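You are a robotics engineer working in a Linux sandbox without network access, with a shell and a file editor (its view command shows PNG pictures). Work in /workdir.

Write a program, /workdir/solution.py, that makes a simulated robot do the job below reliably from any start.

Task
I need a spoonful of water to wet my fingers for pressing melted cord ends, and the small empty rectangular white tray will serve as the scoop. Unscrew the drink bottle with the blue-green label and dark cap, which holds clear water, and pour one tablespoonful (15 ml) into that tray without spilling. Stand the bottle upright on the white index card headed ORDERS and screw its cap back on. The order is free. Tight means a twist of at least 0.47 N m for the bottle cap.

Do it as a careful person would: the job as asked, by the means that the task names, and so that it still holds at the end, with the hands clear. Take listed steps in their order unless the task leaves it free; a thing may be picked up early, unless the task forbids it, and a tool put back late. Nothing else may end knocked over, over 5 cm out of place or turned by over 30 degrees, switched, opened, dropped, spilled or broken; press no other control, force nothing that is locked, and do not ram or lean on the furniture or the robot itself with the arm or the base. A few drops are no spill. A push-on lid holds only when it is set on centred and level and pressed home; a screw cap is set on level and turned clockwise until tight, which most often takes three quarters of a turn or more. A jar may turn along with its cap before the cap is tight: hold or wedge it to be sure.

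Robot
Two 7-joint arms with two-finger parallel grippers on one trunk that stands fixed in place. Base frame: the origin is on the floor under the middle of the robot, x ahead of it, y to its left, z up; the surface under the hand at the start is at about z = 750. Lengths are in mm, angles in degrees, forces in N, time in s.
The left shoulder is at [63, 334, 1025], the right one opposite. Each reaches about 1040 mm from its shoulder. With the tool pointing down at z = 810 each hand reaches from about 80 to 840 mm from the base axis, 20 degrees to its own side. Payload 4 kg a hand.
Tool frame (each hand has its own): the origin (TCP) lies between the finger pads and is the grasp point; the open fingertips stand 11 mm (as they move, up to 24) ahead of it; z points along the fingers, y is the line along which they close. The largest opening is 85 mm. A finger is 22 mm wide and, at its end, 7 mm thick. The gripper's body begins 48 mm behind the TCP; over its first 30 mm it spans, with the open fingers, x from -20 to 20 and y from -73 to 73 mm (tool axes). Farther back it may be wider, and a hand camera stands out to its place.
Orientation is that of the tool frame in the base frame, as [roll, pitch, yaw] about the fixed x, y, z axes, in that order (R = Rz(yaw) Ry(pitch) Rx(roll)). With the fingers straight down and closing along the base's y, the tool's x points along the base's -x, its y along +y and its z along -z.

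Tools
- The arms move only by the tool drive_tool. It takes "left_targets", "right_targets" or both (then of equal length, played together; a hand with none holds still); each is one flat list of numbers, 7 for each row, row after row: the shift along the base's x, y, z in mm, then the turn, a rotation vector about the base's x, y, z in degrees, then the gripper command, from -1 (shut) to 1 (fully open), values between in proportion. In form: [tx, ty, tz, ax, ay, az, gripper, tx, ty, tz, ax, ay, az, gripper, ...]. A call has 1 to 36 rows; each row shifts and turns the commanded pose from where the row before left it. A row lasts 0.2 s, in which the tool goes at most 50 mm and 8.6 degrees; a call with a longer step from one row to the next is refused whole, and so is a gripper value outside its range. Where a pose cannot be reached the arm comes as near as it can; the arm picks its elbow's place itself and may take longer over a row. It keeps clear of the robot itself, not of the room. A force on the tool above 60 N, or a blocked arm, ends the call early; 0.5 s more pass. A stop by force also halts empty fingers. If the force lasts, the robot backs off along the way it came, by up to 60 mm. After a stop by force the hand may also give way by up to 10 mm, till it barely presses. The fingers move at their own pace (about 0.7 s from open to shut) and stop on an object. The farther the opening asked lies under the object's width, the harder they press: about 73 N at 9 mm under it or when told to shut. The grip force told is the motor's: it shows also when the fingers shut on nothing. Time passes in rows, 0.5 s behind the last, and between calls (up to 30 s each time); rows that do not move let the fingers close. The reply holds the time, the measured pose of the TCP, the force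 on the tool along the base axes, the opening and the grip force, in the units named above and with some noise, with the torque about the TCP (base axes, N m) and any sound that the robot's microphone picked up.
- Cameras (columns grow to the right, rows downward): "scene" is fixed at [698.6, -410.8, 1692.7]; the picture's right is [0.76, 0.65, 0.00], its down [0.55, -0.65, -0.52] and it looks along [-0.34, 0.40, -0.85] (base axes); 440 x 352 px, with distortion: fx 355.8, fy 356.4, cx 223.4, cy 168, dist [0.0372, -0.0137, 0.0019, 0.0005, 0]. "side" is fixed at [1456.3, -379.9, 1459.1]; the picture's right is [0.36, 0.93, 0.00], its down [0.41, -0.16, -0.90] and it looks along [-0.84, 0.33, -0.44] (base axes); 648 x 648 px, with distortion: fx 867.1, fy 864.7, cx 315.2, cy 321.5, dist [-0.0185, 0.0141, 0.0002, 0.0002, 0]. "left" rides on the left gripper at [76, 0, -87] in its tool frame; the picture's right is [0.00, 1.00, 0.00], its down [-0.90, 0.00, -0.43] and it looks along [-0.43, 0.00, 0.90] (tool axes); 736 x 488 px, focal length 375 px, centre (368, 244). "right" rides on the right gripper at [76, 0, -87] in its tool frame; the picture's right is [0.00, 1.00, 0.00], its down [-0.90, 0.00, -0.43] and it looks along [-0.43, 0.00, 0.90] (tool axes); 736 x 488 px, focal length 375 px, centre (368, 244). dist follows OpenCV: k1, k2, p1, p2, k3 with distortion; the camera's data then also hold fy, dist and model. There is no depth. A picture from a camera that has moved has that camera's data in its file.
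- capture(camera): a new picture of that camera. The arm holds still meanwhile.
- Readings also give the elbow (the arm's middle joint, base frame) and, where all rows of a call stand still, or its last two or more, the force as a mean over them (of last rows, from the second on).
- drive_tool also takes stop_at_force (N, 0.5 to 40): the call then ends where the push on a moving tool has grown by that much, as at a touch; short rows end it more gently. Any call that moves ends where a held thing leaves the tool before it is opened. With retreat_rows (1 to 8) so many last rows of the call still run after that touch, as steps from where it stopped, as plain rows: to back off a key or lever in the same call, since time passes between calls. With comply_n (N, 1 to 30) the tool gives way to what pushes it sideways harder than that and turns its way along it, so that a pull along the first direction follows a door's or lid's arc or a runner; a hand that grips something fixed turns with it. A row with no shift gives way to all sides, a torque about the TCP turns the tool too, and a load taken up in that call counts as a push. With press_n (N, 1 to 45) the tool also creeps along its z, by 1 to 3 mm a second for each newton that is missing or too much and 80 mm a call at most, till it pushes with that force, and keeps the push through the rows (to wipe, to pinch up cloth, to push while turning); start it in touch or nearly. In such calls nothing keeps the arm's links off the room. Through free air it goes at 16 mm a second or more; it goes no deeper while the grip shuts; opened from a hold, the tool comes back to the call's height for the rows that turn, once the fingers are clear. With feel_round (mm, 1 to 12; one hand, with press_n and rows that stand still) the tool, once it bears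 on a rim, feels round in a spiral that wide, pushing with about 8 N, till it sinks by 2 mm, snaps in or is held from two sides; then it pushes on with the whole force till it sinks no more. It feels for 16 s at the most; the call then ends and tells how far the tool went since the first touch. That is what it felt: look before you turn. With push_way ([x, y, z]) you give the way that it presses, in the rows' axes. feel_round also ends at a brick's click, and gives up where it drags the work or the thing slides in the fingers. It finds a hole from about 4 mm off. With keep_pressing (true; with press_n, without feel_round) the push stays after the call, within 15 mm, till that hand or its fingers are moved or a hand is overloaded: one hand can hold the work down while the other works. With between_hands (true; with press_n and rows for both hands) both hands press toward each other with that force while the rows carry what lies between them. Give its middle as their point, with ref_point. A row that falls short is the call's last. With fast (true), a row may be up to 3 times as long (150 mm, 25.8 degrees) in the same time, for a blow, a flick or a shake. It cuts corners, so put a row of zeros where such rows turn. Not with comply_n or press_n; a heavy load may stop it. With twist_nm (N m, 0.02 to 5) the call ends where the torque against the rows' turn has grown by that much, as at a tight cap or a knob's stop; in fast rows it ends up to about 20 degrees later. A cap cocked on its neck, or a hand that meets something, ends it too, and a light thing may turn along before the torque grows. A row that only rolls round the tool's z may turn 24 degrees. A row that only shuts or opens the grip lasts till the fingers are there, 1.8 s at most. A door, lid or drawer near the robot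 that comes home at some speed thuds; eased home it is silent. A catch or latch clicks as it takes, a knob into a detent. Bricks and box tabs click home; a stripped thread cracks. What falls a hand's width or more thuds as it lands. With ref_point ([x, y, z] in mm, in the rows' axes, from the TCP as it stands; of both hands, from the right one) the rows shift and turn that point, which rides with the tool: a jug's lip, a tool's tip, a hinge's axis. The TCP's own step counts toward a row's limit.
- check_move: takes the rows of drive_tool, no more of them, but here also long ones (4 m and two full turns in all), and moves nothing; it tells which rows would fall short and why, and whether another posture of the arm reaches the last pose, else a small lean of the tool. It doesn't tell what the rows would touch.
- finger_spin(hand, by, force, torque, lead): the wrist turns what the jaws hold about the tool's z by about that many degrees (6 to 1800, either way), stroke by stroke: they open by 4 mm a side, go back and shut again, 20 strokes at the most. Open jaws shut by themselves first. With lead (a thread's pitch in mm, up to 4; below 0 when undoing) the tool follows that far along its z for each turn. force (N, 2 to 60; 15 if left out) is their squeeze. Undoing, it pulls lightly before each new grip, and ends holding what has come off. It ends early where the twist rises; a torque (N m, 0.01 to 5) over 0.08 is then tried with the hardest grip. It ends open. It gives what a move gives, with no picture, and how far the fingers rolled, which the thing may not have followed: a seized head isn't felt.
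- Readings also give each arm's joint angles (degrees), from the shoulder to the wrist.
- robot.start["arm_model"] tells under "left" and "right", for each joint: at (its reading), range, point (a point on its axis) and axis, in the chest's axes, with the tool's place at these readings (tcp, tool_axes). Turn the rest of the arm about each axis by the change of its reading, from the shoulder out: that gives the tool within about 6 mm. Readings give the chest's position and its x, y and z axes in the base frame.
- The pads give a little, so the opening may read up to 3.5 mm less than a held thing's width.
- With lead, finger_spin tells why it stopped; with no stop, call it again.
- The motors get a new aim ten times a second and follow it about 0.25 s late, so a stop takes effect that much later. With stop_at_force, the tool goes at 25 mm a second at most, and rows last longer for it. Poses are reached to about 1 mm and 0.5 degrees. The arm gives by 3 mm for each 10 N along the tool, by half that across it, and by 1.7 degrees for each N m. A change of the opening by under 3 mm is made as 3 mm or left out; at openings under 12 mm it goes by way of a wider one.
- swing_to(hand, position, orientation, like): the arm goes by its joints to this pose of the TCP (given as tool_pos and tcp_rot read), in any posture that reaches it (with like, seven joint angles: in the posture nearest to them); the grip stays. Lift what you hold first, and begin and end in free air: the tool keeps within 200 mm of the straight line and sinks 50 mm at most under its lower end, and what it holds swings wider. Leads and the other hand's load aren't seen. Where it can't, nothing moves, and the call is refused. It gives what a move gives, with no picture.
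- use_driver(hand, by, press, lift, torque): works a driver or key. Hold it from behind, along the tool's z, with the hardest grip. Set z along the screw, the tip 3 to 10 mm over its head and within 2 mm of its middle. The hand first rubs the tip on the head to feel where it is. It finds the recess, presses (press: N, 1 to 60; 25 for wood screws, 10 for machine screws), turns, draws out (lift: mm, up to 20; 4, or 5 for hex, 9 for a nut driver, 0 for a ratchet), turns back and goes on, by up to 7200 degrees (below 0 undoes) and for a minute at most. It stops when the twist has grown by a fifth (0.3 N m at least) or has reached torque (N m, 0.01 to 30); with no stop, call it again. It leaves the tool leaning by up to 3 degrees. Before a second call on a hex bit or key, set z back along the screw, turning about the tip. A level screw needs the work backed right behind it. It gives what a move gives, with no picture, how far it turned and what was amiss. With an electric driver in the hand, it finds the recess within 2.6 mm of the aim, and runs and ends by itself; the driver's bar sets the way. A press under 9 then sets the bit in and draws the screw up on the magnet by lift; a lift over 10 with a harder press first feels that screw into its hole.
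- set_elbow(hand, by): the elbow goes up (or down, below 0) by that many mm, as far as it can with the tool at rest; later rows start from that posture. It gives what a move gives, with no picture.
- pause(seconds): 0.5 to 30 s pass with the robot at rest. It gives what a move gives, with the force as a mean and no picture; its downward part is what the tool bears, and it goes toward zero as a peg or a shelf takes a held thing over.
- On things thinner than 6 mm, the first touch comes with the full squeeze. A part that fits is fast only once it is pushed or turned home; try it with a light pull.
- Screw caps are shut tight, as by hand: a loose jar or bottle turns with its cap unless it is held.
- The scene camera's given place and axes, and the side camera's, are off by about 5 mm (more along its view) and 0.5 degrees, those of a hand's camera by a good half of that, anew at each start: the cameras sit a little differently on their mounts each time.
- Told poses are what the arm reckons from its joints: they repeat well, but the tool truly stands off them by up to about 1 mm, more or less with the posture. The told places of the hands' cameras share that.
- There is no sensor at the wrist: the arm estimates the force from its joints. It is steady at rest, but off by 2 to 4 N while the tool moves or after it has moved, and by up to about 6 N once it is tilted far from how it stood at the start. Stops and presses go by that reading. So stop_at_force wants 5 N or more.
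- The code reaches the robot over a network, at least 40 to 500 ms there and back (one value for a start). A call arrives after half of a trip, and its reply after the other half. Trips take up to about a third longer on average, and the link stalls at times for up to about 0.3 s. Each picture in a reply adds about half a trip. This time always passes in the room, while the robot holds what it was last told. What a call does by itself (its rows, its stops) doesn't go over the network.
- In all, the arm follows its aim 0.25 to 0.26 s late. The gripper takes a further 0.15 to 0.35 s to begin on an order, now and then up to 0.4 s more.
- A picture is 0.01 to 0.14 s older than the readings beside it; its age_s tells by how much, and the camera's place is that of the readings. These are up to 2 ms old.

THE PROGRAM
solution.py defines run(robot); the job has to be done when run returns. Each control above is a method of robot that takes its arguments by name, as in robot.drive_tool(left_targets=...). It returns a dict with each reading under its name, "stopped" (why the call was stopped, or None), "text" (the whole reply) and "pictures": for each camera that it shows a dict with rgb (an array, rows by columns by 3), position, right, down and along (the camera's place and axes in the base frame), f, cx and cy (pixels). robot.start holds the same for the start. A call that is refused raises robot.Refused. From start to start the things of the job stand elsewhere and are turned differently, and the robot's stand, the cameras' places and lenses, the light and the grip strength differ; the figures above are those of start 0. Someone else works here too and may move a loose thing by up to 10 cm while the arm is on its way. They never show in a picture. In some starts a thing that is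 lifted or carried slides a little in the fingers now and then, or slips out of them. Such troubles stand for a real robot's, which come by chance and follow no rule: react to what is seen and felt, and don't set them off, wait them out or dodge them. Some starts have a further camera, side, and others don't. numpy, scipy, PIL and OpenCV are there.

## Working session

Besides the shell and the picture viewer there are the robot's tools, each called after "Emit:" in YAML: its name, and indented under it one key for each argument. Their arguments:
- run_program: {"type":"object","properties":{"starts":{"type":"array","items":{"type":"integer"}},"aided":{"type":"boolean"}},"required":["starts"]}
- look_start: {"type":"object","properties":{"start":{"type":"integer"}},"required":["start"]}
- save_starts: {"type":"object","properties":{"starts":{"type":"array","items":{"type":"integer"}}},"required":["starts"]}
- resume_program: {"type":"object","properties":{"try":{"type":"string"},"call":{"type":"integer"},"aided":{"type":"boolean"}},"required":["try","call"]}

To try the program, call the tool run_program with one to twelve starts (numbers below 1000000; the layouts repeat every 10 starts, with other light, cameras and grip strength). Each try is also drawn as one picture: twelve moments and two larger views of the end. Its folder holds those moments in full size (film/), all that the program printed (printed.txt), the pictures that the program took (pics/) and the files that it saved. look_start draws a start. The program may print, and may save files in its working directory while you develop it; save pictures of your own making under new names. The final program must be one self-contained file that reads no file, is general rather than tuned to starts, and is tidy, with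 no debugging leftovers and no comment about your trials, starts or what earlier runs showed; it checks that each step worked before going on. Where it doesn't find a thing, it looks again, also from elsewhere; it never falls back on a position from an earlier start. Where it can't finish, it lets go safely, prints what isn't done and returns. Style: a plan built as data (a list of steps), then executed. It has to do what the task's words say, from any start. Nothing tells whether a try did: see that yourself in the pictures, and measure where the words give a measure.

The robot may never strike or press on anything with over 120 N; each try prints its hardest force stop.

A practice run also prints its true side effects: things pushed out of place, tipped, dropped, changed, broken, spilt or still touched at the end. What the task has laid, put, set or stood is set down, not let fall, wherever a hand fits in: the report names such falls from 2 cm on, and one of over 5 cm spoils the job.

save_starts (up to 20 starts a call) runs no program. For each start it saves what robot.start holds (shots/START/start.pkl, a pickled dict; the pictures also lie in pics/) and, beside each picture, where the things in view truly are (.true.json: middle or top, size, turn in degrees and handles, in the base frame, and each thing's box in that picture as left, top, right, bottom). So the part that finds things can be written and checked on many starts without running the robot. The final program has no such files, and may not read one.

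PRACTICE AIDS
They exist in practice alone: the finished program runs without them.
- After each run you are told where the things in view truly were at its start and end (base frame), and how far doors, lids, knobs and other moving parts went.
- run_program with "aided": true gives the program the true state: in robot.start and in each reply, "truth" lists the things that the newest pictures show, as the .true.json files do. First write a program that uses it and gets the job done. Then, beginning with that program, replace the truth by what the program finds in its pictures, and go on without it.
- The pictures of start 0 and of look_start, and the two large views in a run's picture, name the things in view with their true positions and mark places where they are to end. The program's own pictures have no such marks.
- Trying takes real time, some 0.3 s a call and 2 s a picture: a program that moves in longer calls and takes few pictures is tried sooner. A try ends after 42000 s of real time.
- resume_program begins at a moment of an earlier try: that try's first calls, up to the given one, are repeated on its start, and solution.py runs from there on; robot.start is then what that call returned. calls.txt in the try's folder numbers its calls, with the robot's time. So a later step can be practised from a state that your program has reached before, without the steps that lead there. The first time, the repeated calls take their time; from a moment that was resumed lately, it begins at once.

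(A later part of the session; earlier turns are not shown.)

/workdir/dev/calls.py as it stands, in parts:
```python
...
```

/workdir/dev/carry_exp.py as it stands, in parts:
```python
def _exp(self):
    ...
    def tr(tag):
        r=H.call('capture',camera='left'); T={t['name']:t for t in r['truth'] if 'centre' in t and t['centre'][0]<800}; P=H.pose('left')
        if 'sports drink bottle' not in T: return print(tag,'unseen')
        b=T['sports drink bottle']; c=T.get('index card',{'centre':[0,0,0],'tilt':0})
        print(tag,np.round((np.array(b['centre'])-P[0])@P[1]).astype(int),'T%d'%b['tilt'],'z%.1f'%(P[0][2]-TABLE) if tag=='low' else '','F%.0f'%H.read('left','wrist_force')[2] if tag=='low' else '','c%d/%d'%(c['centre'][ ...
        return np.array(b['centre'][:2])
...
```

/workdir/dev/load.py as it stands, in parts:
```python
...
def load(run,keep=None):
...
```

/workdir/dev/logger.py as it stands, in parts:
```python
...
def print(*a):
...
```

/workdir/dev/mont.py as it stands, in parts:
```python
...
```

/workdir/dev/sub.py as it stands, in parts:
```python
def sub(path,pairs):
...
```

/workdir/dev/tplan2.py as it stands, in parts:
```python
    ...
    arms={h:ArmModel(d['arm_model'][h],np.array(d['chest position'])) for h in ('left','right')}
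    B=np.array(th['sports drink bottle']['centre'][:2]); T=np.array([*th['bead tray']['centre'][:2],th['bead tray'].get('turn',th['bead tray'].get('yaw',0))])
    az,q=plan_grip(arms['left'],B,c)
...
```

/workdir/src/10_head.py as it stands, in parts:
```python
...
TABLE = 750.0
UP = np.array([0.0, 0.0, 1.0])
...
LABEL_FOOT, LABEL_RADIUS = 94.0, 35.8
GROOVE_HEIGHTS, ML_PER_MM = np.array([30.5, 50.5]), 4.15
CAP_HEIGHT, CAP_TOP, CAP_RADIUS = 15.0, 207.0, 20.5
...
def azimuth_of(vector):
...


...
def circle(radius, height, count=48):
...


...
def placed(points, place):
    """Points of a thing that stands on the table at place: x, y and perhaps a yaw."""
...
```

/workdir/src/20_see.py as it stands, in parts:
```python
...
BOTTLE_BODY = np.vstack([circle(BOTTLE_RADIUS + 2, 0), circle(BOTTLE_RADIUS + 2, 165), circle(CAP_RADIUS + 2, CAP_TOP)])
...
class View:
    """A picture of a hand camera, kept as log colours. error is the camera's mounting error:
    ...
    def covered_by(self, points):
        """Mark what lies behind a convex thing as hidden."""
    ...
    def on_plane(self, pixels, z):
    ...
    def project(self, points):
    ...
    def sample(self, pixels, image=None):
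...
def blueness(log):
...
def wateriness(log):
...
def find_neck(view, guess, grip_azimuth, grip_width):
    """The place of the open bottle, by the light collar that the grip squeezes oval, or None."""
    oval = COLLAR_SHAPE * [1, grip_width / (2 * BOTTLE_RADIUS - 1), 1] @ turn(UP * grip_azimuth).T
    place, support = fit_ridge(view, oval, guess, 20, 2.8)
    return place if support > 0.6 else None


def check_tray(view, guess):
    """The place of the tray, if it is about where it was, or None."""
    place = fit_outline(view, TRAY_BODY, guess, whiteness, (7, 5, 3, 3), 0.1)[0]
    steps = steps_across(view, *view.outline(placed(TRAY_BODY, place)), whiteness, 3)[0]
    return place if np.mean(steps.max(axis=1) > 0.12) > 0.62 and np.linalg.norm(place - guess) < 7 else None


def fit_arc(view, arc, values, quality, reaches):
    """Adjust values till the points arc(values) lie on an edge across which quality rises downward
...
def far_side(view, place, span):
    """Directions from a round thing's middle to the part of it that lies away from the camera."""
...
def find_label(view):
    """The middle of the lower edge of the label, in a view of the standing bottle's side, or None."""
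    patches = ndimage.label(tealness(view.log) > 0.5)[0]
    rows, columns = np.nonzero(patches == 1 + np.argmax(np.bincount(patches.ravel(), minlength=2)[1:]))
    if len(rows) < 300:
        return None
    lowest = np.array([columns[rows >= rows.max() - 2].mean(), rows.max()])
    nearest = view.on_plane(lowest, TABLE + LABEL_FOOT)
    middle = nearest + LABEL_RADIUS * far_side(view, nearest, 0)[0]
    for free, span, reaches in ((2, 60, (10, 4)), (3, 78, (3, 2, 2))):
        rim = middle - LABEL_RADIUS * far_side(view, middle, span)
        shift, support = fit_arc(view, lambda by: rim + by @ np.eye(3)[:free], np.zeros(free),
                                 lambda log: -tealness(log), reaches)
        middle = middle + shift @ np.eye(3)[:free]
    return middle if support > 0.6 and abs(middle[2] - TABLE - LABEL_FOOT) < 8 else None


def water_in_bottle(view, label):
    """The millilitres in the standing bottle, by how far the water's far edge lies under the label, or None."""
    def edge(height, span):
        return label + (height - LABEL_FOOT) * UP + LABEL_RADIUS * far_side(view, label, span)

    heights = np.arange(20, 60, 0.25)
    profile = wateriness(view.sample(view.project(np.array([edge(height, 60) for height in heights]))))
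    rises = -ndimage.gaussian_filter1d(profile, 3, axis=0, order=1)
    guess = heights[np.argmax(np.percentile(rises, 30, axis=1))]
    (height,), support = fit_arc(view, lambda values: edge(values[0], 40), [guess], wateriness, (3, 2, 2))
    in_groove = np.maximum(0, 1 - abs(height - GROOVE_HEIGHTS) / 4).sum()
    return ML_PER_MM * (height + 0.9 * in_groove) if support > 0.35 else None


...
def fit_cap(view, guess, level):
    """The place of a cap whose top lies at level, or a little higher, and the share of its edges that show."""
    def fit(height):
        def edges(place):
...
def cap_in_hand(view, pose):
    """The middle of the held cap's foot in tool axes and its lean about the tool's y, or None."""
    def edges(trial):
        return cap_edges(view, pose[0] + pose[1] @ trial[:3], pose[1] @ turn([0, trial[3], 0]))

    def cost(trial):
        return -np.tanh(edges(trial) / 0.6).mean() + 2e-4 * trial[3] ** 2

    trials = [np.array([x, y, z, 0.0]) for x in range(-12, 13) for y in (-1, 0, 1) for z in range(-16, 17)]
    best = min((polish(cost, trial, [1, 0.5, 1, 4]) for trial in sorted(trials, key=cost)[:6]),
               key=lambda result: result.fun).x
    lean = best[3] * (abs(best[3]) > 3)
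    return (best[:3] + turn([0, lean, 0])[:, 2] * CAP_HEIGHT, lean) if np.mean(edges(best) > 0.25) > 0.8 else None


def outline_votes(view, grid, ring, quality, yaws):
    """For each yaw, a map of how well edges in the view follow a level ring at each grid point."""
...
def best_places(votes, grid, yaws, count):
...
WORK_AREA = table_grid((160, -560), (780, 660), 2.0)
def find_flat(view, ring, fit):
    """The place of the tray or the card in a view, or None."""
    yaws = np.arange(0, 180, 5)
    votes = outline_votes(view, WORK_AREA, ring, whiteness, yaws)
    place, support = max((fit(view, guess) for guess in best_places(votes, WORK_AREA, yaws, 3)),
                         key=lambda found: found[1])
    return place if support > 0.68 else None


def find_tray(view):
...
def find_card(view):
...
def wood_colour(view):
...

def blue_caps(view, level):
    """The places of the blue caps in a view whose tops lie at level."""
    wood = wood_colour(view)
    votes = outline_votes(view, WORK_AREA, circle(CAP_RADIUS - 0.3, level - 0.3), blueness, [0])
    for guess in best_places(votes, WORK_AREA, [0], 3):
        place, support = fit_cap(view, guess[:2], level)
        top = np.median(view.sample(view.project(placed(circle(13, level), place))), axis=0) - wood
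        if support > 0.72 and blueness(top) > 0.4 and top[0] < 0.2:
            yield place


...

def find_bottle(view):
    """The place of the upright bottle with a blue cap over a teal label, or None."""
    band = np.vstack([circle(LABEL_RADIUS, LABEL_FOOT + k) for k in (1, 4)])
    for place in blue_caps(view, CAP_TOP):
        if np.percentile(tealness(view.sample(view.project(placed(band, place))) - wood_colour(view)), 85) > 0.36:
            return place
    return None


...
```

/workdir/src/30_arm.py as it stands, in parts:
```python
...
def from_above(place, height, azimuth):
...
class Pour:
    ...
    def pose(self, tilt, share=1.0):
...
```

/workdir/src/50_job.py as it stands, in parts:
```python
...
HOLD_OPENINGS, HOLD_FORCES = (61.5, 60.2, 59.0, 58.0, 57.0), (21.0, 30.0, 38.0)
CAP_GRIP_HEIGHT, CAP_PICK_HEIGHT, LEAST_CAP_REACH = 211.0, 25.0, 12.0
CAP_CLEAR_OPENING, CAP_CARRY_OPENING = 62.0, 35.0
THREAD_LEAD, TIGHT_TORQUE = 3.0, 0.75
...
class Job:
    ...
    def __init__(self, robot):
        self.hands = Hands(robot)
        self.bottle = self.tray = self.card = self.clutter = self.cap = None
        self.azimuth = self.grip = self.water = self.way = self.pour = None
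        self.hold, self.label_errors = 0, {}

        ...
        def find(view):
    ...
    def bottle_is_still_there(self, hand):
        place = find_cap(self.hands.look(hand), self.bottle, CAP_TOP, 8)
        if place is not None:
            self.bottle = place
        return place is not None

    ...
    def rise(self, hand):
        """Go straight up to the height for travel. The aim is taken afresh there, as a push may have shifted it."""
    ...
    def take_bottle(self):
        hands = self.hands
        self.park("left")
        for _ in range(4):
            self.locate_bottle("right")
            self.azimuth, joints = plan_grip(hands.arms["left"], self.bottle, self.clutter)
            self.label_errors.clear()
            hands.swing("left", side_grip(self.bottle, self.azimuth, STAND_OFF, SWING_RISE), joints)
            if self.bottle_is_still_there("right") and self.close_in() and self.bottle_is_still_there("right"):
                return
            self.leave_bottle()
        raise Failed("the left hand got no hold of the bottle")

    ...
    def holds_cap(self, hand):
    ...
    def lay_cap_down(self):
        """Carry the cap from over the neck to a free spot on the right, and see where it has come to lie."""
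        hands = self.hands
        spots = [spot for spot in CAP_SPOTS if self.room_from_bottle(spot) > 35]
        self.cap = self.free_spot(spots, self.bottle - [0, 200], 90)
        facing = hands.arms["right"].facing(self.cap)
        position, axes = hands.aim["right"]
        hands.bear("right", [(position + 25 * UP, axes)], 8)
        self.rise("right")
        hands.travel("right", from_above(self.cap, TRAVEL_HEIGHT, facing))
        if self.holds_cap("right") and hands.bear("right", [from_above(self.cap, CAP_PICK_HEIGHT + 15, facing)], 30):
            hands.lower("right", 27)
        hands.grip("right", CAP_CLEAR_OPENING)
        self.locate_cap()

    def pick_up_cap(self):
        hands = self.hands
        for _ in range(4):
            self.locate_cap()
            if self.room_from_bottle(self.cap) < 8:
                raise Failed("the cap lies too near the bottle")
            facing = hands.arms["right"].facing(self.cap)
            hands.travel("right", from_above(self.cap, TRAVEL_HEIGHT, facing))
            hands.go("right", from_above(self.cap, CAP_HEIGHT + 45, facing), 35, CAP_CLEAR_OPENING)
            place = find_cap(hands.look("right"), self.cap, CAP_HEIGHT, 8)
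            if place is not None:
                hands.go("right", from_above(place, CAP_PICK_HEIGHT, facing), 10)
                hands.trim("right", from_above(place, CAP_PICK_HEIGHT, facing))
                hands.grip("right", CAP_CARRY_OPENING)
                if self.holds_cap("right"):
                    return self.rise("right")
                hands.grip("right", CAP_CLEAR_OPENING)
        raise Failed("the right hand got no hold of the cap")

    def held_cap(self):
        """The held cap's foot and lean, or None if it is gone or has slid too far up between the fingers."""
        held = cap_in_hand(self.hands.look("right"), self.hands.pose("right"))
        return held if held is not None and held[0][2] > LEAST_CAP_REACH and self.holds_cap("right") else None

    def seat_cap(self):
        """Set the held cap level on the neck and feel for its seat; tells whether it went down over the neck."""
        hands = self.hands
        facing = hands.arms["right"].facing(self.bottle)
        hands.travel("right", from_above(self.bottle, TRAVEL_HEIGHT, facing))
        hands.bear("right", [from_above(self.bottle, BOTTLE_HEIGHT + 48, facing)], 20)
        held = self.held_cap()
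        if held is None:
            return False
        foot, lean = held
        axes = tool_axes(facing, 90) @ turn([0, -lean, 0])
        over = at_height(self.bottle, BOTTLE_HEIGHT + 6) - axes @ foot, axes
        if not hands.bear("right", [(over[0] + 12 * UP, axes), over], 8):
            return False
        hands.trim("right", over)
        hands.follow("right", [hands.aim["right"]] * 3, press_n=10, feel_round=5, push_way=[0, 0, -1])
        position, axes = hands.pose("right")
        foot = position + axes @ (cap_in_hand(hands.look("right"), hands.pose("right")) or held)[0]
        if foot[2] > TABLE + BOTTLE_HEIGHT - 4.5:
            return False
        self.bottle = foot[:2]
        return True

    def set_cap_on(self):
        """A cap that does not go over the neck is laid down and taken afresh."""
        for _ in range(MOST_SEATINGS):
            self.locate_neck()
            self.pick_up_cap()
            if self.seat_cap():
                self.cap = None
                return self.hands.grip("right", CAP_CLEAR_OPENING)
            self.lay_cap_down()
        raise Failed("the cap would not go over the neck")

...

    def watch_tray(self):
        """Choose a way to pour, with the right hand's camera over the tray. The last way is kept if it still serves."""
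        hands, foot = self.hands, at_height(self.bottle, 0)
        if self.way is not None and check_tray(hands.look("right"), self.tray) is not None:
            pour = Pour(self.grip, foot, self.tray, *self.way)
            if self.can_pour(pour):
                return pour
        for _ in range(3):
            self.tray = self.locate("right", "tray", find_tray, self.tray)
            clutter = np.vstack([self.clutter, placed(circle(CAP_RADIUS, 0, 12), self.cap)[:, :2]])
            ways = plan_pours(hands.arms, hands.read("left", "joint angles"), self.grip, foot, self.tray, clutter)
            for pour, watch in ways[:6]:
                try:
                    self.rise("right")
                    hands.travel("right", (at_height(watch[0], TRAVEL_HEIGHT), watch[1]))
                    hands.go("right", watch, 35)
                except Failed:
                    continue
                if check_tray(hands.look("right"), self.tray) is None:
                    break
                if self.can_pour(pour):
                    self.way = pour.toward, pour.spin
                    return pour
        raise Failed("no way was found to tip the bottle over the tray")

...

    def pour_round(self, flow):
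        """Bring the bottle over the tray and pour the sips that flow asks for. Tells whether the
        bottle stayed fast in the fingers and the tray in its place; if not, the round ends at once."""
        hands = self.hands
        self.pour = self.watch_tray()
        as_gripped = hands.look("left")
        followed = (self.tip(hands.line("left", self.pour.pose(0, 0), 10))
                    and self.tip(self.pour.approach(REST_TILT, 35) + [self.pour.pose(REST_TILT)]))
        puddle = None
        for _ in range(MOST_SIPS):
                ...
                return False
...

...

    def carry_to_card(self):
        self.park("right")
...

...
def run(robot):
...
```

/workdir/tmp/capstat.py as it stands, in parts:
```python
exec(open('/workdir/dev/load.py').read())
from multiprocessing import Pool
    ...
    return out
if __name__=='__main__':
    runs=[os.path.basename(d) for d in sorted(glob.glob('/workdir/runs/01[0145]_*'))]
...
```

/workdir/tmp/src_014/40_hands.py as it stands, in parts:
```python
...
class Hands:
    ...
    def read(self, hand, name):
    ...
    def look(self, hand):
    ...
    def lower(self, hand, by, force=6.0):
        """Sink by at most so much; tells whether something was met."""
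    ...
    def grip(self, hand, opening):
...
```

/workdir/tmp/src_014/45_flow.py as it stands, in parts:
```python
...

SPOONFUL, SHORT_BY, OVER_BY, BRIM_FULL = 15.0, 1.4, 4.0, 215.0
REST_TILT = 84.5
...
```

```bash
cd /workdir && python3 - <<'E'
import sys; sys.path.insert(0,'/workdir/dev')
from sub import sub
sub('/workdir/src/20_see.py',[
(('def blue_caps(view, level):','def find_bottle'),
'''def blue_caps(view, level, least=0.75):
    """The places of the blue caps in a view whose tops lie at level, the clearest first."""
    wood = wood_colour(view)
    votes = outline_votes(view, WORK_AREA, circle(CAP_RADIUS - 0.3, level - 0.3), blueness, [0])
    fits = [fit_cap(view, guess[:2], level) for guess in best_places(votes, WORK_AREA, [0], 3)]
    for place, support in sorted(fits, key=lambda fit: -fit[1]):
        top = np.median(view.sample(view.project(placed(circle(13, level), place))), axis=0) - wood
        if support > least and blueness(top) > 0.4 and top[0] < 0.2:
            yield place


def find_cap(view, near, level, within):
    """The place of the cap near where it was last seen, or None."""
    return next((place for place in blue_caps(view, level) if np.linalg.norm(place - near) < within), None)


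def check_cap(view, guess, level):
    """The place of the cap, if it is about where it was, or None. It may lie in the hand's shadow."""
    return next((place for place in blue_caps(view, level, 0.45) if np.linalg.norm(place - guess) < 8), None)


'''),])
sub('/workdir/src/50_job.py',[('find_cap(self.hands.look(hand), self.bottle, CAP_TOP, 8)','check_cap(self.hands.look(hand), self.bottle, CAP_TOP)'),
('find_cap(hands.look("right"), self.cap, CAP_HEIGHT, 8)','check_cap(hands.look("right"), self.cap, CAP_HEIGHT)')])
E
python3 dev/calls.py 015_start86 0 1000 | awk '$1>=158 && $1<=180' | cut -c1-200; for s in 80 81 83 88 89 84; do echo == $s $(grep -E "sip|saw|GAUGE" runs/015_start$s/out.txt | sed -e 's/poured.*//' -e 's/(reck.*//' | tr '\n' ';'); done
```

```text
158 capture r
159 drive_t r rows 9 sum [ -39 -195    0    0    0  -16] t350 [ 405.1 -128.4 1051.9] [-180  -20   30] w61.6/0 F[-1 -2  0]
160 capture r
161 drive_t r rows 6 sum [ 96  56  -2 -10  17   0] t352 [ 500.8  -71.3 1049.3] [-180    0   30] w61.6/0 F[-2 -2  0]
162 drive_t r rows 12 sum [   0    0 -240    0    0    0] t355 [501.1 -71.8 809.4] [-180    0   30] w61.6/0 F[-1 -3  1]
163 capture r
164 drive_t r rows 7 sum [  1   1 -35   0   0   0] t357 [502.3 -70.8 774.2] [-180    0   30] w61.6/0 F[-2 -1  2]
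165 drive_t r rows 3 sum [0 0 1 0 0 0] t358 [502.5 -70.9 775.6] [-180    0   30] w61.6/0 F[-2 -1  2]
166 drive_t r rows 3 sum [0 0 0 0 0 0] t360 [502.4 -70.9 775.4] [-180    0   30] w61.6/0 F[-2 -1  2]
167 drive_t r rows 4 sum [0 0 0 0 0 0] t362 [502.1 -70.6 774.4] [180   0  30] w40.5/27 F[-2 -2  0]
168 drive_t r rows 17 sum [  0   0 275   0   0   0] t366 [ 502.3  -70.2 1049.8] [180   0  30] w40.5/26 F[-1 -1 -1]
169 drive_t r rows 8 sum [ -4 193   0   0   0  16] t368 [ 497.8  122.8 1049.1] [-180    0   46] w40.5/26 F[-1 -4  2]
170 drive_t r rows 5 sum [  0   0 -48   0   0   0] t370 [ 498.   122.4 1001.7] [-180    0   46] w40.5/26 F[-1 -1  0]
171 capture r
172 drive_t r rows 2 sum [0 0 3 0 0 0] t371 [ 497.8  122.7 1005.1] [-180    0   46] w40.5/26 F[ 0  0 -1]
173 drive_t r rows 4 sum [  0   0 -12   0   0   0] t372 [498.1 122.7 992.5] [-180    0   46] w40.5/25 F[-2 -2  0]
174 drive_t r rows 3 sum [0 0 1 0 0 0] t374 [498.  123.6 993.6] [180   0  46] w40.5/26 F[-2 -2 -1]
175 drive_t r rows 3 sum [0 0 0 0 0 0] t375 [498.9 123.4 992.7] [180   0  46] w40.5/26 F[-2 -2  0]
176 drive_t r rows 3 sum [0 0 0 0 0 0] t376 [497.8 122.7 994.1] [-180    0   46] w40.5/26 F[-2 -3  0]
177 drive_t r rows 3 sum [0 0 0 0 0 0] t394 [497.5 117.5 977.4] [-179   -1   46] w40.5/26 F[2 5 8] | the right tool went since the first touch: [-0.9, -5.6, 0.6]
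178 capture r
179 drive_t r rows 4 sum [0 0 0 0 0 0] t398 [497.3 118.7 977.5] [-179   -1   46] w62.4/0 F[0 0 0]
180 drive_t r rows 6 sum [ 0  0 73  0  0  0] t400 [ 496.9  112.5 1042.8] [-180    0   46] w62.4/0 F[-2 -1 -1]
== 80 sip 90.04 exp 1.5; saw 0.27 seen 3.1 ; sip 90.35 exp 6.8; saw 0.41 seen 5.0 ; sip 90.60 exp 9.3; saw 0.64 seen 9.2 ; sip 90.66 exp 12.6; saw 0.76 seen 11.9 ; sip 90.60 exp 14.7; saw 1.00 seen 19.0 ;GAUGE 14.2 ;
== 81 sip 90.12 exp 1.5; saw 0.26 seen 3.0 ; sip 90.44 exp 6.7; saw 0.39 seen 4.8 ; sip 90.71 exp 9.1; saw 0.62 seen 8.8 ; sip 90.81 exp 12.5; saw 0.81 seen 13.2 ; sip 90.48 exp 14.6; saw 0.82 seen 13.5 ;GAUGE 12.2 ; sip 90.83 exp 14.7; saw 0.42 seen 19.0 ;GAUGE 15.1 ;
== 83 sip 91.21 exp 1.5; saw 0.10 seen 1.1 ; sip 91.73 exp 4.0; saw 0.39 seen 4.7 ; sip 91.99 exp 8.5; saw 0.57 seen 7.8 ; sip 92.16 exp 12.0; saw 0.78 seen 12.3 ; sip 92.02 exp 14.5; saw 0.81 seen 13.2 ; sip 91.45 exp 15.0; saw 0.81 seen 13.2 ;GAUGE 11.9 ; sip 92.07 exp 14.4; saw 0.40 seen 19.0 ;GAUGE 15.1 ;
== 88 sip 90.10 exp 1.5; saw 0.13 seen 1.4 ; sip 90.58 exp 4.4; saw 0.39 seen 4.8 ; sip 90.84 exp 8.7; saw 0.62 seen 8.6 ; sip 90.94 exp 12.5; saw 0.79 seen 12.7 ; sip 90.78 exp 14.8; saw 0.93 seen 16.7 ;GAUGE 13.7 ;
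== 89 sip 90.78 exp 1.5; saw 0.11 seen 1.2 ; sip 91.28 exp 4.1; saw 0.39 seen 4.7 ; sip 91.54 exp 8.5; saw 0.59 seen 8.0 ; sip 91.69 exp 12.3; saw 0.76 seen 11.8 ; sip 91.56 exp 14.5; saw 1.00 seen 19.0 ;GAUGE 15.7 ;
== 84 sip 90.82 exp 1.5; saw 0.13 seen 1.5 ; sip 91.29 exp 4.5; saw 0.30 seen 3.5 ; sip 91.66 exp 7.7; saw 0.63 seen 8.9 ; sip 91.71 exp 12.1; saw 0.76 seen 11.8 ; sip 91.61 exp 14.6; saw 0.91 seen 16.2 ;GAUGE 13.6 ;
```

```bash
cd /workdir && python3 - <<'E'
import pickle,glob,numpy as np
from scipy.spatial.transform import Rotation as R
for d in sorted(glob.glob('/workdir/runs/015_*')):
    C=pickle.load(open(d+'/calls.pkl','rb')); last=None; out=[]; low=[]; car=[]
    for n,name,k,o in C:
        if 'right_tool_pos' in o: last=o
        p=np.array(last['right_tool_pos'])
        if name=='drive_tool' and 'right_targets' in k and 'stop_at_force' in k: low.append((p[2]-750).round(1))
        if name=='drive_tool' and 'left_targets' in k and 38<last['left_width']<43 and not car: car.append(last['left_gripper_force'])
        if name=='drive_tool' and 'press_n' in k: low.append(o['text'][o['text'].find('first touch')+12:][:20].strip())
        if name=='capture':
            for t in o.get('truth',[]):
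                if t['name']=='bottle cap' and last['right_width']<46 and t['centre'][0]<800:
                    A=R.from_euler('xyz',last['right_tcp_rot'],True).as_matrix()
                    out.append((((np.array(t['centre'])-p)@A+[0,0,7.5]).round().tolist(),t.get('tilt'),round(last['right_gripper_force'])))
    print(d[-2:],out,low,car)
E
```

```text
80 [([-1.0, -0.0, 21.0], 0, 38), ([-2.0, -0.0, 22.0], 1, 37)] [np.float64(22.5), '[-0.7, -5.4, 0.7]\nc'] [37.3]
81 [([-1.0, -0.0, 25.0], 0, 36), ([-1.0, -0.0, 25.0], 1, 35)] [np.float64(22.7), '[-1.0, -2.4, -8.5]'] [35.8]
82 [([0.0, -0.0, 25.0], 0, 34), ([1.0, -1.0, 25.0], 1, 35)] [np.float64(21.6), '[4.1, -0.4, 0.3]\nch'] [34.7]
83 [([-0.0, 0.0, 25.0], 0, 44), ([0.0, 0.0, 25.0], 1, 43)] [np.float64(22.6), '[-0.7, -5.1, 0.5]\nc'] [43.1]
84 [([0.0, -0.0, 24.0], 0, 40), ([-0.0, -1.0, 25.0], 1, 40)] [np.float64(22.5), '[-0.8, -5.1, 0.6]\nc'] [38.9]
85 [([-0.0, -0.0, 25.0], 0, 44), ([0.0, 0.0, 25.0], 1, 44)] [np.float64(22.7), '[-0.3, -4.9, 0.5]\nc'] [43.7]
86 [([-1.0, -0.0, 31.0], 0, 26), ([-1.0, -0.0, 32.0], 1, 26)] [np.float64(22.7), '[-0.9, -5.6, 0.6]\nc'] [26.1]
87 [] [] []
88 [([-1.0, -0.0, 26.0], 0, 24), ([-1.0, 1.0, 22.0], 1, 23)] [np.float64(22.9), '[4.5, 0.0, 0.4]\nche'] [26.1]
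89 [([-1.0, -0.0, 25.0], 0, 42), ([-1.0, 1.0, 25.0], 1, 43)] [np.float64(22.4), '[4.3, -0.2, 0.4]\nch'] [42.1]
```

```bash
cd /workdir && python3 - <<'E'
import sys; sys.path.insert(0,'/workdir/dev')
from sub import sub
sub('/workdir/src/45_flow.py',[('15.0, 1.4, 4.0, 215.0','15.0, 1.0, 4.0, 215.0')])
sub('/workdir/src/50_job.py',[
('211.0, 25.0, 12.0','211.0, 23.0, 12.0'),
('CAP_CLEAR_OPENING, CAP_CARRY_OPENING = 62.0, 35.0','CAP_CLEAR_OPENING, CAP_CARRY_OPENING, CAP_FIRM_OPENING = 62.0, 35.0, 26.0'),
('self.hold, self.label_errors = 0, {}','self.hold, self.label_errors, self.cap_error = 0, {}, 0.0'),
('''    def pick_up_cap(self):
        hands = self.hands
''','''    def pick_up_cap(self):
        """Take the cap from the table. While it still lies there, the camera's error in its height is learnt."""
        hands = self.hands
'''),
('''                hands.grip("right", CAP_CARRY_OPENING)
                if self.holds_cap("right"):
                    return self.rise("right")
''','''                hands.grip("right", CAP_FIRM_OPENING)
                held = self.held_cap()
                if held is not None:
                    self.cap_error += held[0][2] - (hands.pose("right")[0][2] - TABLE)
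                    return self.rise("right")
'''),
(('    def held_cap(self):','    def seat_cap'),
'''    def held_cap(self):
        """The foot of the cap in the right hand, in tool axes, and its lean; or None."""
        held = cap_in_hand(self.hands.look("right"), self.hands.pose("right"))
        if held is None or not self.holds_cap("right"):
            return None
        return held[0] - [0, 0, self.cap_error], held[1]

'''),
('''        """Set the held cap level on the neck and feel for its seat; tells whether it went down over the neck."""''',
'''        """Set the held cap level on the neck and feel for its seat; tells whether it went down over the neck.
        It cannot do so if it has slid far up between the fingers."""'''),
('''        if held is None:
            return False
        foot, lean = held''','''        if held is None or held[0][2] < LEAST_CAP_REACH:
            return False
        foot, lean = held'''),
('(cap_in_hand(hands.look("right"), hands.pose("right")) or held)[0]','(self.held_cap() or held)[0]'),
('from_above(self.cap, CAP_PICK_HEIGHT + 15, facing)], 30):\n            hands.lower("right", 27)','from_above(self.cap, CAP_PICK_HEIGHT + 17, facing)], 30):\n            hands.lower("right", 27)'),
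])
E
cat > tmp/margins.py <<'E'
exec(open('/workdir/dev/load.py').read())
from multiprocessing import Pool
import re
src=open('/workdir/src/20_see.py').read()
S=[]
def rec(k,v): S.append((k,float(v))); return v
src=src.replace('place if support > 0.6 else None','place if rec("neck",support) > 0.6 else None').replace('np.mean(steps.max(axis=1) > 0.12) > 0.62','rec("check_tray",np.mean(steps.max(axis=1) > 0.12)) > 0.62')
src=src.replace('middle if support > 0.6 and','middle if rec("label",support) > 0.6 and').replace('if support > 0.35 else','if rec("water",support) > 0.35 else').replace('np.mean(edges(best) > 0.25) > 0.8','rec("inhand",np.mean(edges(best) > 0.25)) > 0.8').replace('place if support > 0.68','place if rec("flat",support) > 0.68')
exec(src)
def job(run):
    out=[]; L=load(run,lambda p:p['n']>0); tray=None
    for p in L:
        v=p['v']; h=p['cam']; T=p['T']; S.clear(); tag=p['tag']; err=np.nan
        if 'bead tray' in T: tray=np.array([*T['bead tray']['centre'][:2],T['bead tray']['yaw']])
        B=np.array(T['sports drink bottle']['centre'][:2]) if 'sports drink bottle' in T else None
        if tag=='close_in':
            l=find_label(v)
            if l is not None:
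                if np.linalg.norm(p['pose']['left'][0][:2]-l[:2])>80: water_in_bottle(v,l)
                if B is not None: err=np.linalg.norm(l[:2]-B)
            if not S: S.append(('label',0))
        elif tag in('pour_round','watch_tray') and h=='right' and p['pose'][h][0][2]<950: 
            r=check_tray(v,tray); err=np.linalg.norm(r-tray) if r is not None else np.nan
        elif tag=='watch_tray' and h=='right':
            r=find_tray(v); S[0]=('tray',S[0][1]); err=np.linalg.norm(r[:2]-tray[:2]) if r is not None else np.nan
        elif tag=='set_cap_on' and B is not None and p['pose'][h][0][2]>1000 and 'bottle cap' not in T or tag=='set_cap_on' and B is not None and T['bottle cap']['centre'][2]>980:
            az=azimuth_of(p['pose']['left'][1][:,2]); r=find_neck(v,B,az,p['read']['left_width']); err=np.linalg.norm(r-B) if r is not None else np.nan
            if p['read']['right_width']<46: cap_in_hand(v,p['pose'][h])
        elif tag=='set_cap_on' and B is not None and T['bottle cap']['centre'][2]<780:
            az=azimuth_of(p['pose']['left'][1][:,2]); r=find_neck(v,B,az,p['read']['left_width']); err=np.linalg.norm(r-B) if r is not None else np.nan
        elif tag=='seat_cap': cap_in_hand(v,p['pose'][h])
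        elif tag=='carry_to_card' and 'index card' in T and B is not None:
            c=np.array(T['index card']['centre'][:2]); aimed=v.on_plane(v.centre+[0,-110],TABLE)[:2]
            r=find_card(v.covered_by(placed(BOTTLE_BODY,B))); S[0]=('card_on' if np.linalg.norm(B-c)<40 else 'card',S[0][1]); err=np.linalg.norm(r[:2]-c) if r is not None else np.nan
        out+=[(k,s,err,run[-2:],p['n']) for k,s in S]
    return out
if __name__=='__main__':
    runs=[os.path.basename(d) for d in sorted(glob.glob('/workdir/runs/'+sys.argv[1]))]
    with Pool(2) as P: R=sum(P.map(job,runs),[])
    for k in sorted({r[0] for r in R}):
        A=sorted([r for r in R if r[0]==k],key=lambda r:r[1]); s=np.array([r[1] for r in A]); e=np.array([r[2] for r in A])
        print(k,len(A),'p5/50',np.percentile(s,[5,50]).round(2),'err50/max',np.nanpercentile(e,[50,100]).round(1) if np.isfinite(e).any() else '','low',[(round(r[1],2),r[3],r[4]) for r in A[:7]])
E
timeout 570 python3 tmp/margins.py '01[145]_*'
```

```text
card 41 p5/50 [0.   0.78] err50/max [1.3 2.7] low [(0.0, '71', 146), (0.0, '73', 173), (0.0, '75', 238), (0.0, '77', 233), (0.0, '31', 228), (0.0, '57', 254), (0.0, '80', 139)]
card_on 41 p5/50 [0.   0.89] err50/max [1.2 3. ] low [(0.0, '70', 284), (0.0, '76', 144), (0.0, '57', 271), (0.0, '80', 154), (0.0, '82', 158), (0.0, '84', 157), (0.0, '85', 204)]
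check_tray 187 p5/50 [0.86 0.99] err50/max [1.3 3.1] low [(0.76, '70', 62), (0.77, '70', 198), (0.78, '70', 65), (0.8, '70', 148), (0.82, '71', 49), (0.83, '71', 89), (0.85, '70', 171)]
inhand 42 p5/50 [0.97 1.  ] err50/max [1.2 7. ] low [(0.65, '73', 203), (0.65, '73', 204), (0.97, '71', 122), (0.98, '70', 244), (0.98, '70', 245), (0.98, '71', 123), (0.98, '75', 213)]
label 232 p5/50 [0.86 0.96] err50/max [2.1 7.8] low [(0.82, '75', 26), (0.82, '75', 110), (0.82, '76', 33), (0.82, '31', 26), (0.82, '82', 88), (0.84, '75', 199), (0.85, '75', 171)]
neck 33 p5/50 [1. 1.] err50/max [1.1 7. ] low [(1.0, '70', 244), (1.0, '70', 245), (1.0, '71', 122), (1.0, '71', 123), (1.0, '73', 147), (1.0, '73', 148), (1.0, '75', 212)]
tray 46 p5/50 [0.42 1.  ] err50/max [0.6 2.5] low [(0.0, '73', 96), (0.33, '57', 119), (0.39, '77', 118), (0.54, '31', 104), (0.54, '31', 157), (0.55, '31', 131), (0.56, '82', 51)]
water 155 p5/50 [0.73 1.  ] err50/max [2.4 7.8] low [(0.1, '89', 84), (0.41, '89', 26), (0.51, '89', 82), (0.61, '80', 26), (0.61, '80', 86), (0.61, '80', 88), (0.66, '70', 26)]
```

```bash
cd /workdir && grep water runs/015_start89/out.txt runs/015_start80/out.txt; cat > tmp/v89.py <<'E'
exec(open('/workdir/dev/load.py').read())
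ims=[]
for run,ns in (('015_start89',(24,26,82,84)),('015_start80',(24,26,86,88))):
  row=[]
  for p in load(run,lambda p:p['n'] in ns):
    v=p['v']; l=find_label(v); w=water_in_bottle(v,l); print(p['n'],l.round(1),w)
    c=v.project(l-55*UP); s=110/np.linalg.norm(v.project(l-55*UP+37*p['pose']['left'][1][:,1])-c)*1.35
    M=np.array([[s,0,170-s*c[0]],[0,s,170-s*c[1]]]); im=cv2.warpAffine(np.ascontiguousarray(p['rgb'][...,::-1]),M,(340,340),flags=cv2.INTER_CUBIC)
    if w:
        for q in v.project(l+(w/ML_PER_MM-LABEL_FOOT)*UP+LABEL_RADIUS*far_side(v,l,40)[::8]): cv2.circle(im,tuple((M@[*q,1]).round().astype(int)),1,(0,0,255),-1)
    row.append(im)
  ims.append(np.hstack(row))
cv2.imwrite('/workdir/tmp/a.png',np.vstack(ims))
E
python3 tmp/v89.py
```

```text
runs/015_start89/out.txt:water [176.1 175. ]
runs/015_start89/out.txt:water [160.4   nan]
runs/015_start80/out.txt:water [190.6 191.8]
runs/015_start80/out.txt:water [175.6 178.3]
24 [494.8  17.9 842.3] 176.10146060275082
26 [494.6  20.2 843. ] 174.99005597154473
82 [493.8  16.3 842.3] 160.42121279766818
84 [493.4  17.9 843. ] None
24 [522.3 -91.7 842. ] 190.55519148082445
26 [521.7 -88.2 843. ] 191.77560171271648
86 [524.  -92.4 842. ] 175.64853889081766
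88 [523.6 -89.2 842.8] 178.31797773514626
```

View /workdir/tmp/a.png

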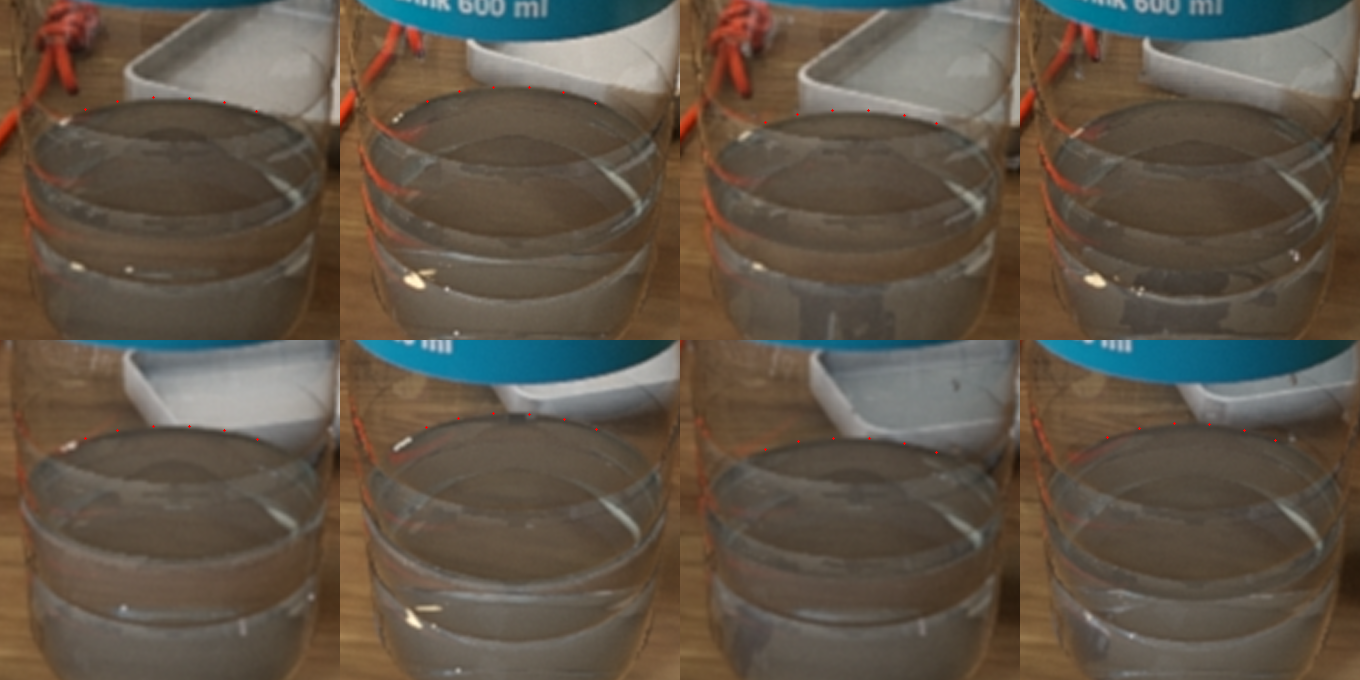

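```bash
cd /workdir && cat > tmp/wat.py <<'E'
exec(open('/workdir/dev/load.py').read())
from multiprocessing import Pool
from scipy import signal
def job(run):
    out=[]
    for p in load(run,lambda p:p['tag']=='close_in'):
        view=p['v']; label=find_label(view)
        if label is None: continue
        d=np.linalg.norm(p['pose']['left'][0][:2]-label[:2])
        if d<80: continue
        def edge(height, span): return label + (height - LABEL_FOOT) * UP + LABEL_RADIUS * far_side(view, label, span)
        heights = np.arange(20, 60, 0.25)
        profile = wateriness(view.sample(view.project(np.array([edge(height, 60) for height in heights]))))
        rises = np.percentile(-ndimage.gaussian_filter1d(profile, 3, axis=0, order=1),30,axis=1)
        pk=signal.find_peaks(rises)[0]; pk=pk[np.argsort(-rises[pk])][:3]; c=[]
        for k in pk:
            (h,),s=fit_arc(view, lambda values: edge(values[0], 40), [heights[k]], wateriness, (3, 2, 2))
            c.append((float(heights[k]),round(float(rises[k])*100,1),round(float(h),1),round(s,2)))
        out.append((run[-2:],p['n'],round(d),c))
    return out
if __name__=='__main__':
    runs=[os.path.basename(d) for d in sorted(glob.glob('/workdir/runs/01[145]_*'))]
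    with Pool(2) as P: R=sum(P.map(job,runs),[])
    for r in sorted(R,key=lambda r:r[3][0][3])[:7]: print(r)
    print('weak first peak'); 
    for r in sorted(R,key=lambda r:r[3][0][1]/max(r[3][1][1],0.05))[:5]: print(r)
E
python3 tmp/wat.py; python3 - <<'E'
import glob,re,numpy as np
o=[]
for f in sorted(glob.glob('/workdir/runs/01[15]_*/out.txt')):
    W=[np.array([float(x) for x in re.findall(r'nan|[\d.]+',l)]) for l in open(f) if l.startswith('water')]
    o.append((f[-10:-8],[round(float(np.diff(W[0]-w)[0]),1) for w in W[1:]]))
print(o)
E
```

```text
('89', 84, 104, [(23.75, 0.3, 23.6, 0.1), (41.5, 0.2, 38.4, 0.44), (42.0, 0.2, 38.4, 0.44)])
('89', 26, 102, [(42.75, 0.8, 42.2, 0.41), (25.5, 0.4, 24.7, 0.12), (49.0, 0.2, 48.2, 0.37)])
('89', 82, 166, [(38.75, 0.9, 38.7, 0.51), (50.25, 0.0, 53.6, 0.12), (49.25, -0.0, 53.2, 0.15)])
('80', 26, 97, [(47.25, 0.8, 46.2, 0.61), (28.0, 0.1, 27.5, 0.2), (28.75, 0.1, 27.5, 0.2)])
('80', 86, 160, [(43.0, 1.0, 42.3, 0.61), (28.75, 0.1, 30.4, 0.15), (29.5, 0.1, 30.4, 0.12)])
('80', 88, 97, [(43.25, 0.6, 43.0, 0.61), (27.0, 0.1, 27.0, 0.0), (25.75, 0.1, 25.8, 0.0)])
('70', 26, 93, [(46.75, 0.8, 46.0, 0.66), (29.0, 0.1, 27.4, 0.2), (28.25, 0.1, 27.4, 0.2)])
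weak first peak
('82', 24, 154, [(38.5, 3.1, 38.7, 0.95), (39.0, 3.0, 38.7, 0.95), (25.75, 0.1, 30.3, 0.34)])
('89', 84, 104, [(23.75, 0.3, 23.6, 0.1), (41.5, 0.2, 38.4, 0.44), (42.0, 0.2, 38.4, 0.44)])
('89', 26, 102, [(42.75, 0.8, 42.2, 0.41), (25.5, 0.4, 24.7, 0.12), (49.0, 0.2, 48.2, 0.37)])
('70', 131, 96, [(44.5, 1.1, 44.2, 0.83), (26.25, 0.4, 26.4, 0.12), (46.5, 0.1, 44.2, 0.83)])
('70', 158, 98, [(43.5, 0.9, 43.1, 0.78), (25.75, 0.3, 24.4, 0.07), (20.75, -0.1, 17.3, 0.24)])
[('70', [-0.5, -0.6, -0.6, -0.7, -1.1, -0.9, -1.4]), ('71', [-0.6, -0.5]), ('73', [-1.4, -1.2, -0.9]), ('75', [-0.4, -0.3, -0.3, 0.0, -0.1]), ('76', [0.3]), ('77', [-0.1, -0.1, -0.4, -0.4, -0.2]), ('80', [-1.5]), ('81', [0.4, 0.3]), ('82', [0.5]), ('83', [-0.9, -1.1]), ('84', [-0.1]), ('85', [-2.9, -2.4, -1.9]), ('86', [0.7, -0.2, 1.2]), ('87', [0.0]), ('88', [0.6]), ('89', [nan])]
```

```bash
cd /workdir && grep -E "water|GAUGE|saw" runs/015_start85/out.txt | tr '\n' ';'; cat > tmp/cachewat.py <<'E'
exec(open('/workdir/dev/load.py').read())
out={}
for d in sorted(glob.glob('/workdir/runs/01[1456]_*')):
    run=os.path.basename(d); rows=[]; cur={}
    for p in load(run,lambda p:p['tag']=='close_in'):
        v=p['v']; l=find_label(v)
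        if l is None: continue
        dist=np.linalg.norm(p['pose']['left'][0][:2]-l[:2])
        if dist<80: continue
        rec=(p['n'],{k:p[k] for k in('position','right','down','along','f','cx','cy')},cv2.imencode('.png',p['rgb'])[1],l)
        if dist>135: cur={0:rec}; rows.append(cur)
        else: cur[1]=rec
    out[run]=(pickle.load(open(d+'/err.pkl','rb'))['left'],rows)
for k,(run,val) in enumerate(out.items()): pickle.dump(val,open('/workdir/tmp/wat_%s.pkl'%run,'wb'))
E
python3 tmp/cachewat.py; cat > tmp/watlib.py <<'E'
exec(open('/workdir/dev/load.py').read())
def wat(run):
    E,rows=pickle.load(open('/workdir/tmp/wat_%s.pkl'%run,'rb'))
    return [[(View(dict(r[k][1],rgb=cv2.imdecode(r[k][2],1)),E),r[k][3]) for k in (0,1)] for r in rows if len(r)==2]
RUNS=[os.path.basename(f)[4:-4] for f in sorted(glob.glob('/workdir/tmp/wat_0*.pkl'))]
E
cat > tmp/v85.py <<'E'
exec(open('/workdir/tmp/watlib.py').read())
W=wat('015_start85'); ims=[]
for k in (0,1):
  row=[]
  for r in W:
    v,l=r[k]; w=water_in_bottle(v,l); c=v.project(l+(w/ML_PER_MM-LABEL_FOOT)*UP+LABEL_RADIUS*far_side(v,l,0)[0]); s=3 if k==0 else 2.4
    M=np.array([[s,0,170-s*c[0]],[0,s,70-s*c[1]]]); im=cv2.warpAffine(v.rgb[...,::-1].astype(np.uint8),M,(340,170),flags=cv2.INTER_CUBIC)
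    for q in v.project(l+(w/ML_PER_MM-LABEL_FOOT)*UP+LABEL_RADIUS*far_side(v,l,40)[::8]): cv2.circle(im,tuple((M@[*q,1]).round().astype(int)),1,(0,0,255),-1)
    row.append(im)
  ims.append(np.hstack(row))
cv2.imwrite('/workdir/tmp/a.png',np.vstack(ims))
E
python3 tmp/v85.py
```

```text
water [193.5 194.1];water [190.3 193.8];GAUGE 1.7 (reckoned 1.5) steady False onset off 0.00;  saw 0.30 seen 5.8 poured 5.8;  saw 0.54 seen 10.4 poured 10.4;  saw 0.62 seen 12.1 poured 12.7;  saw 0.69 seen 14.1 poured 14.7;water [179.5 182.5];GAUGE 12.8 (reckoned 14.7) steady True onset off 0.00;  saw 0.07 seen 14.8 poured 14.8;water [178.  180.5];GAUGE 14.5 (reckoned 14.8) steady True onset off 0.02;
```

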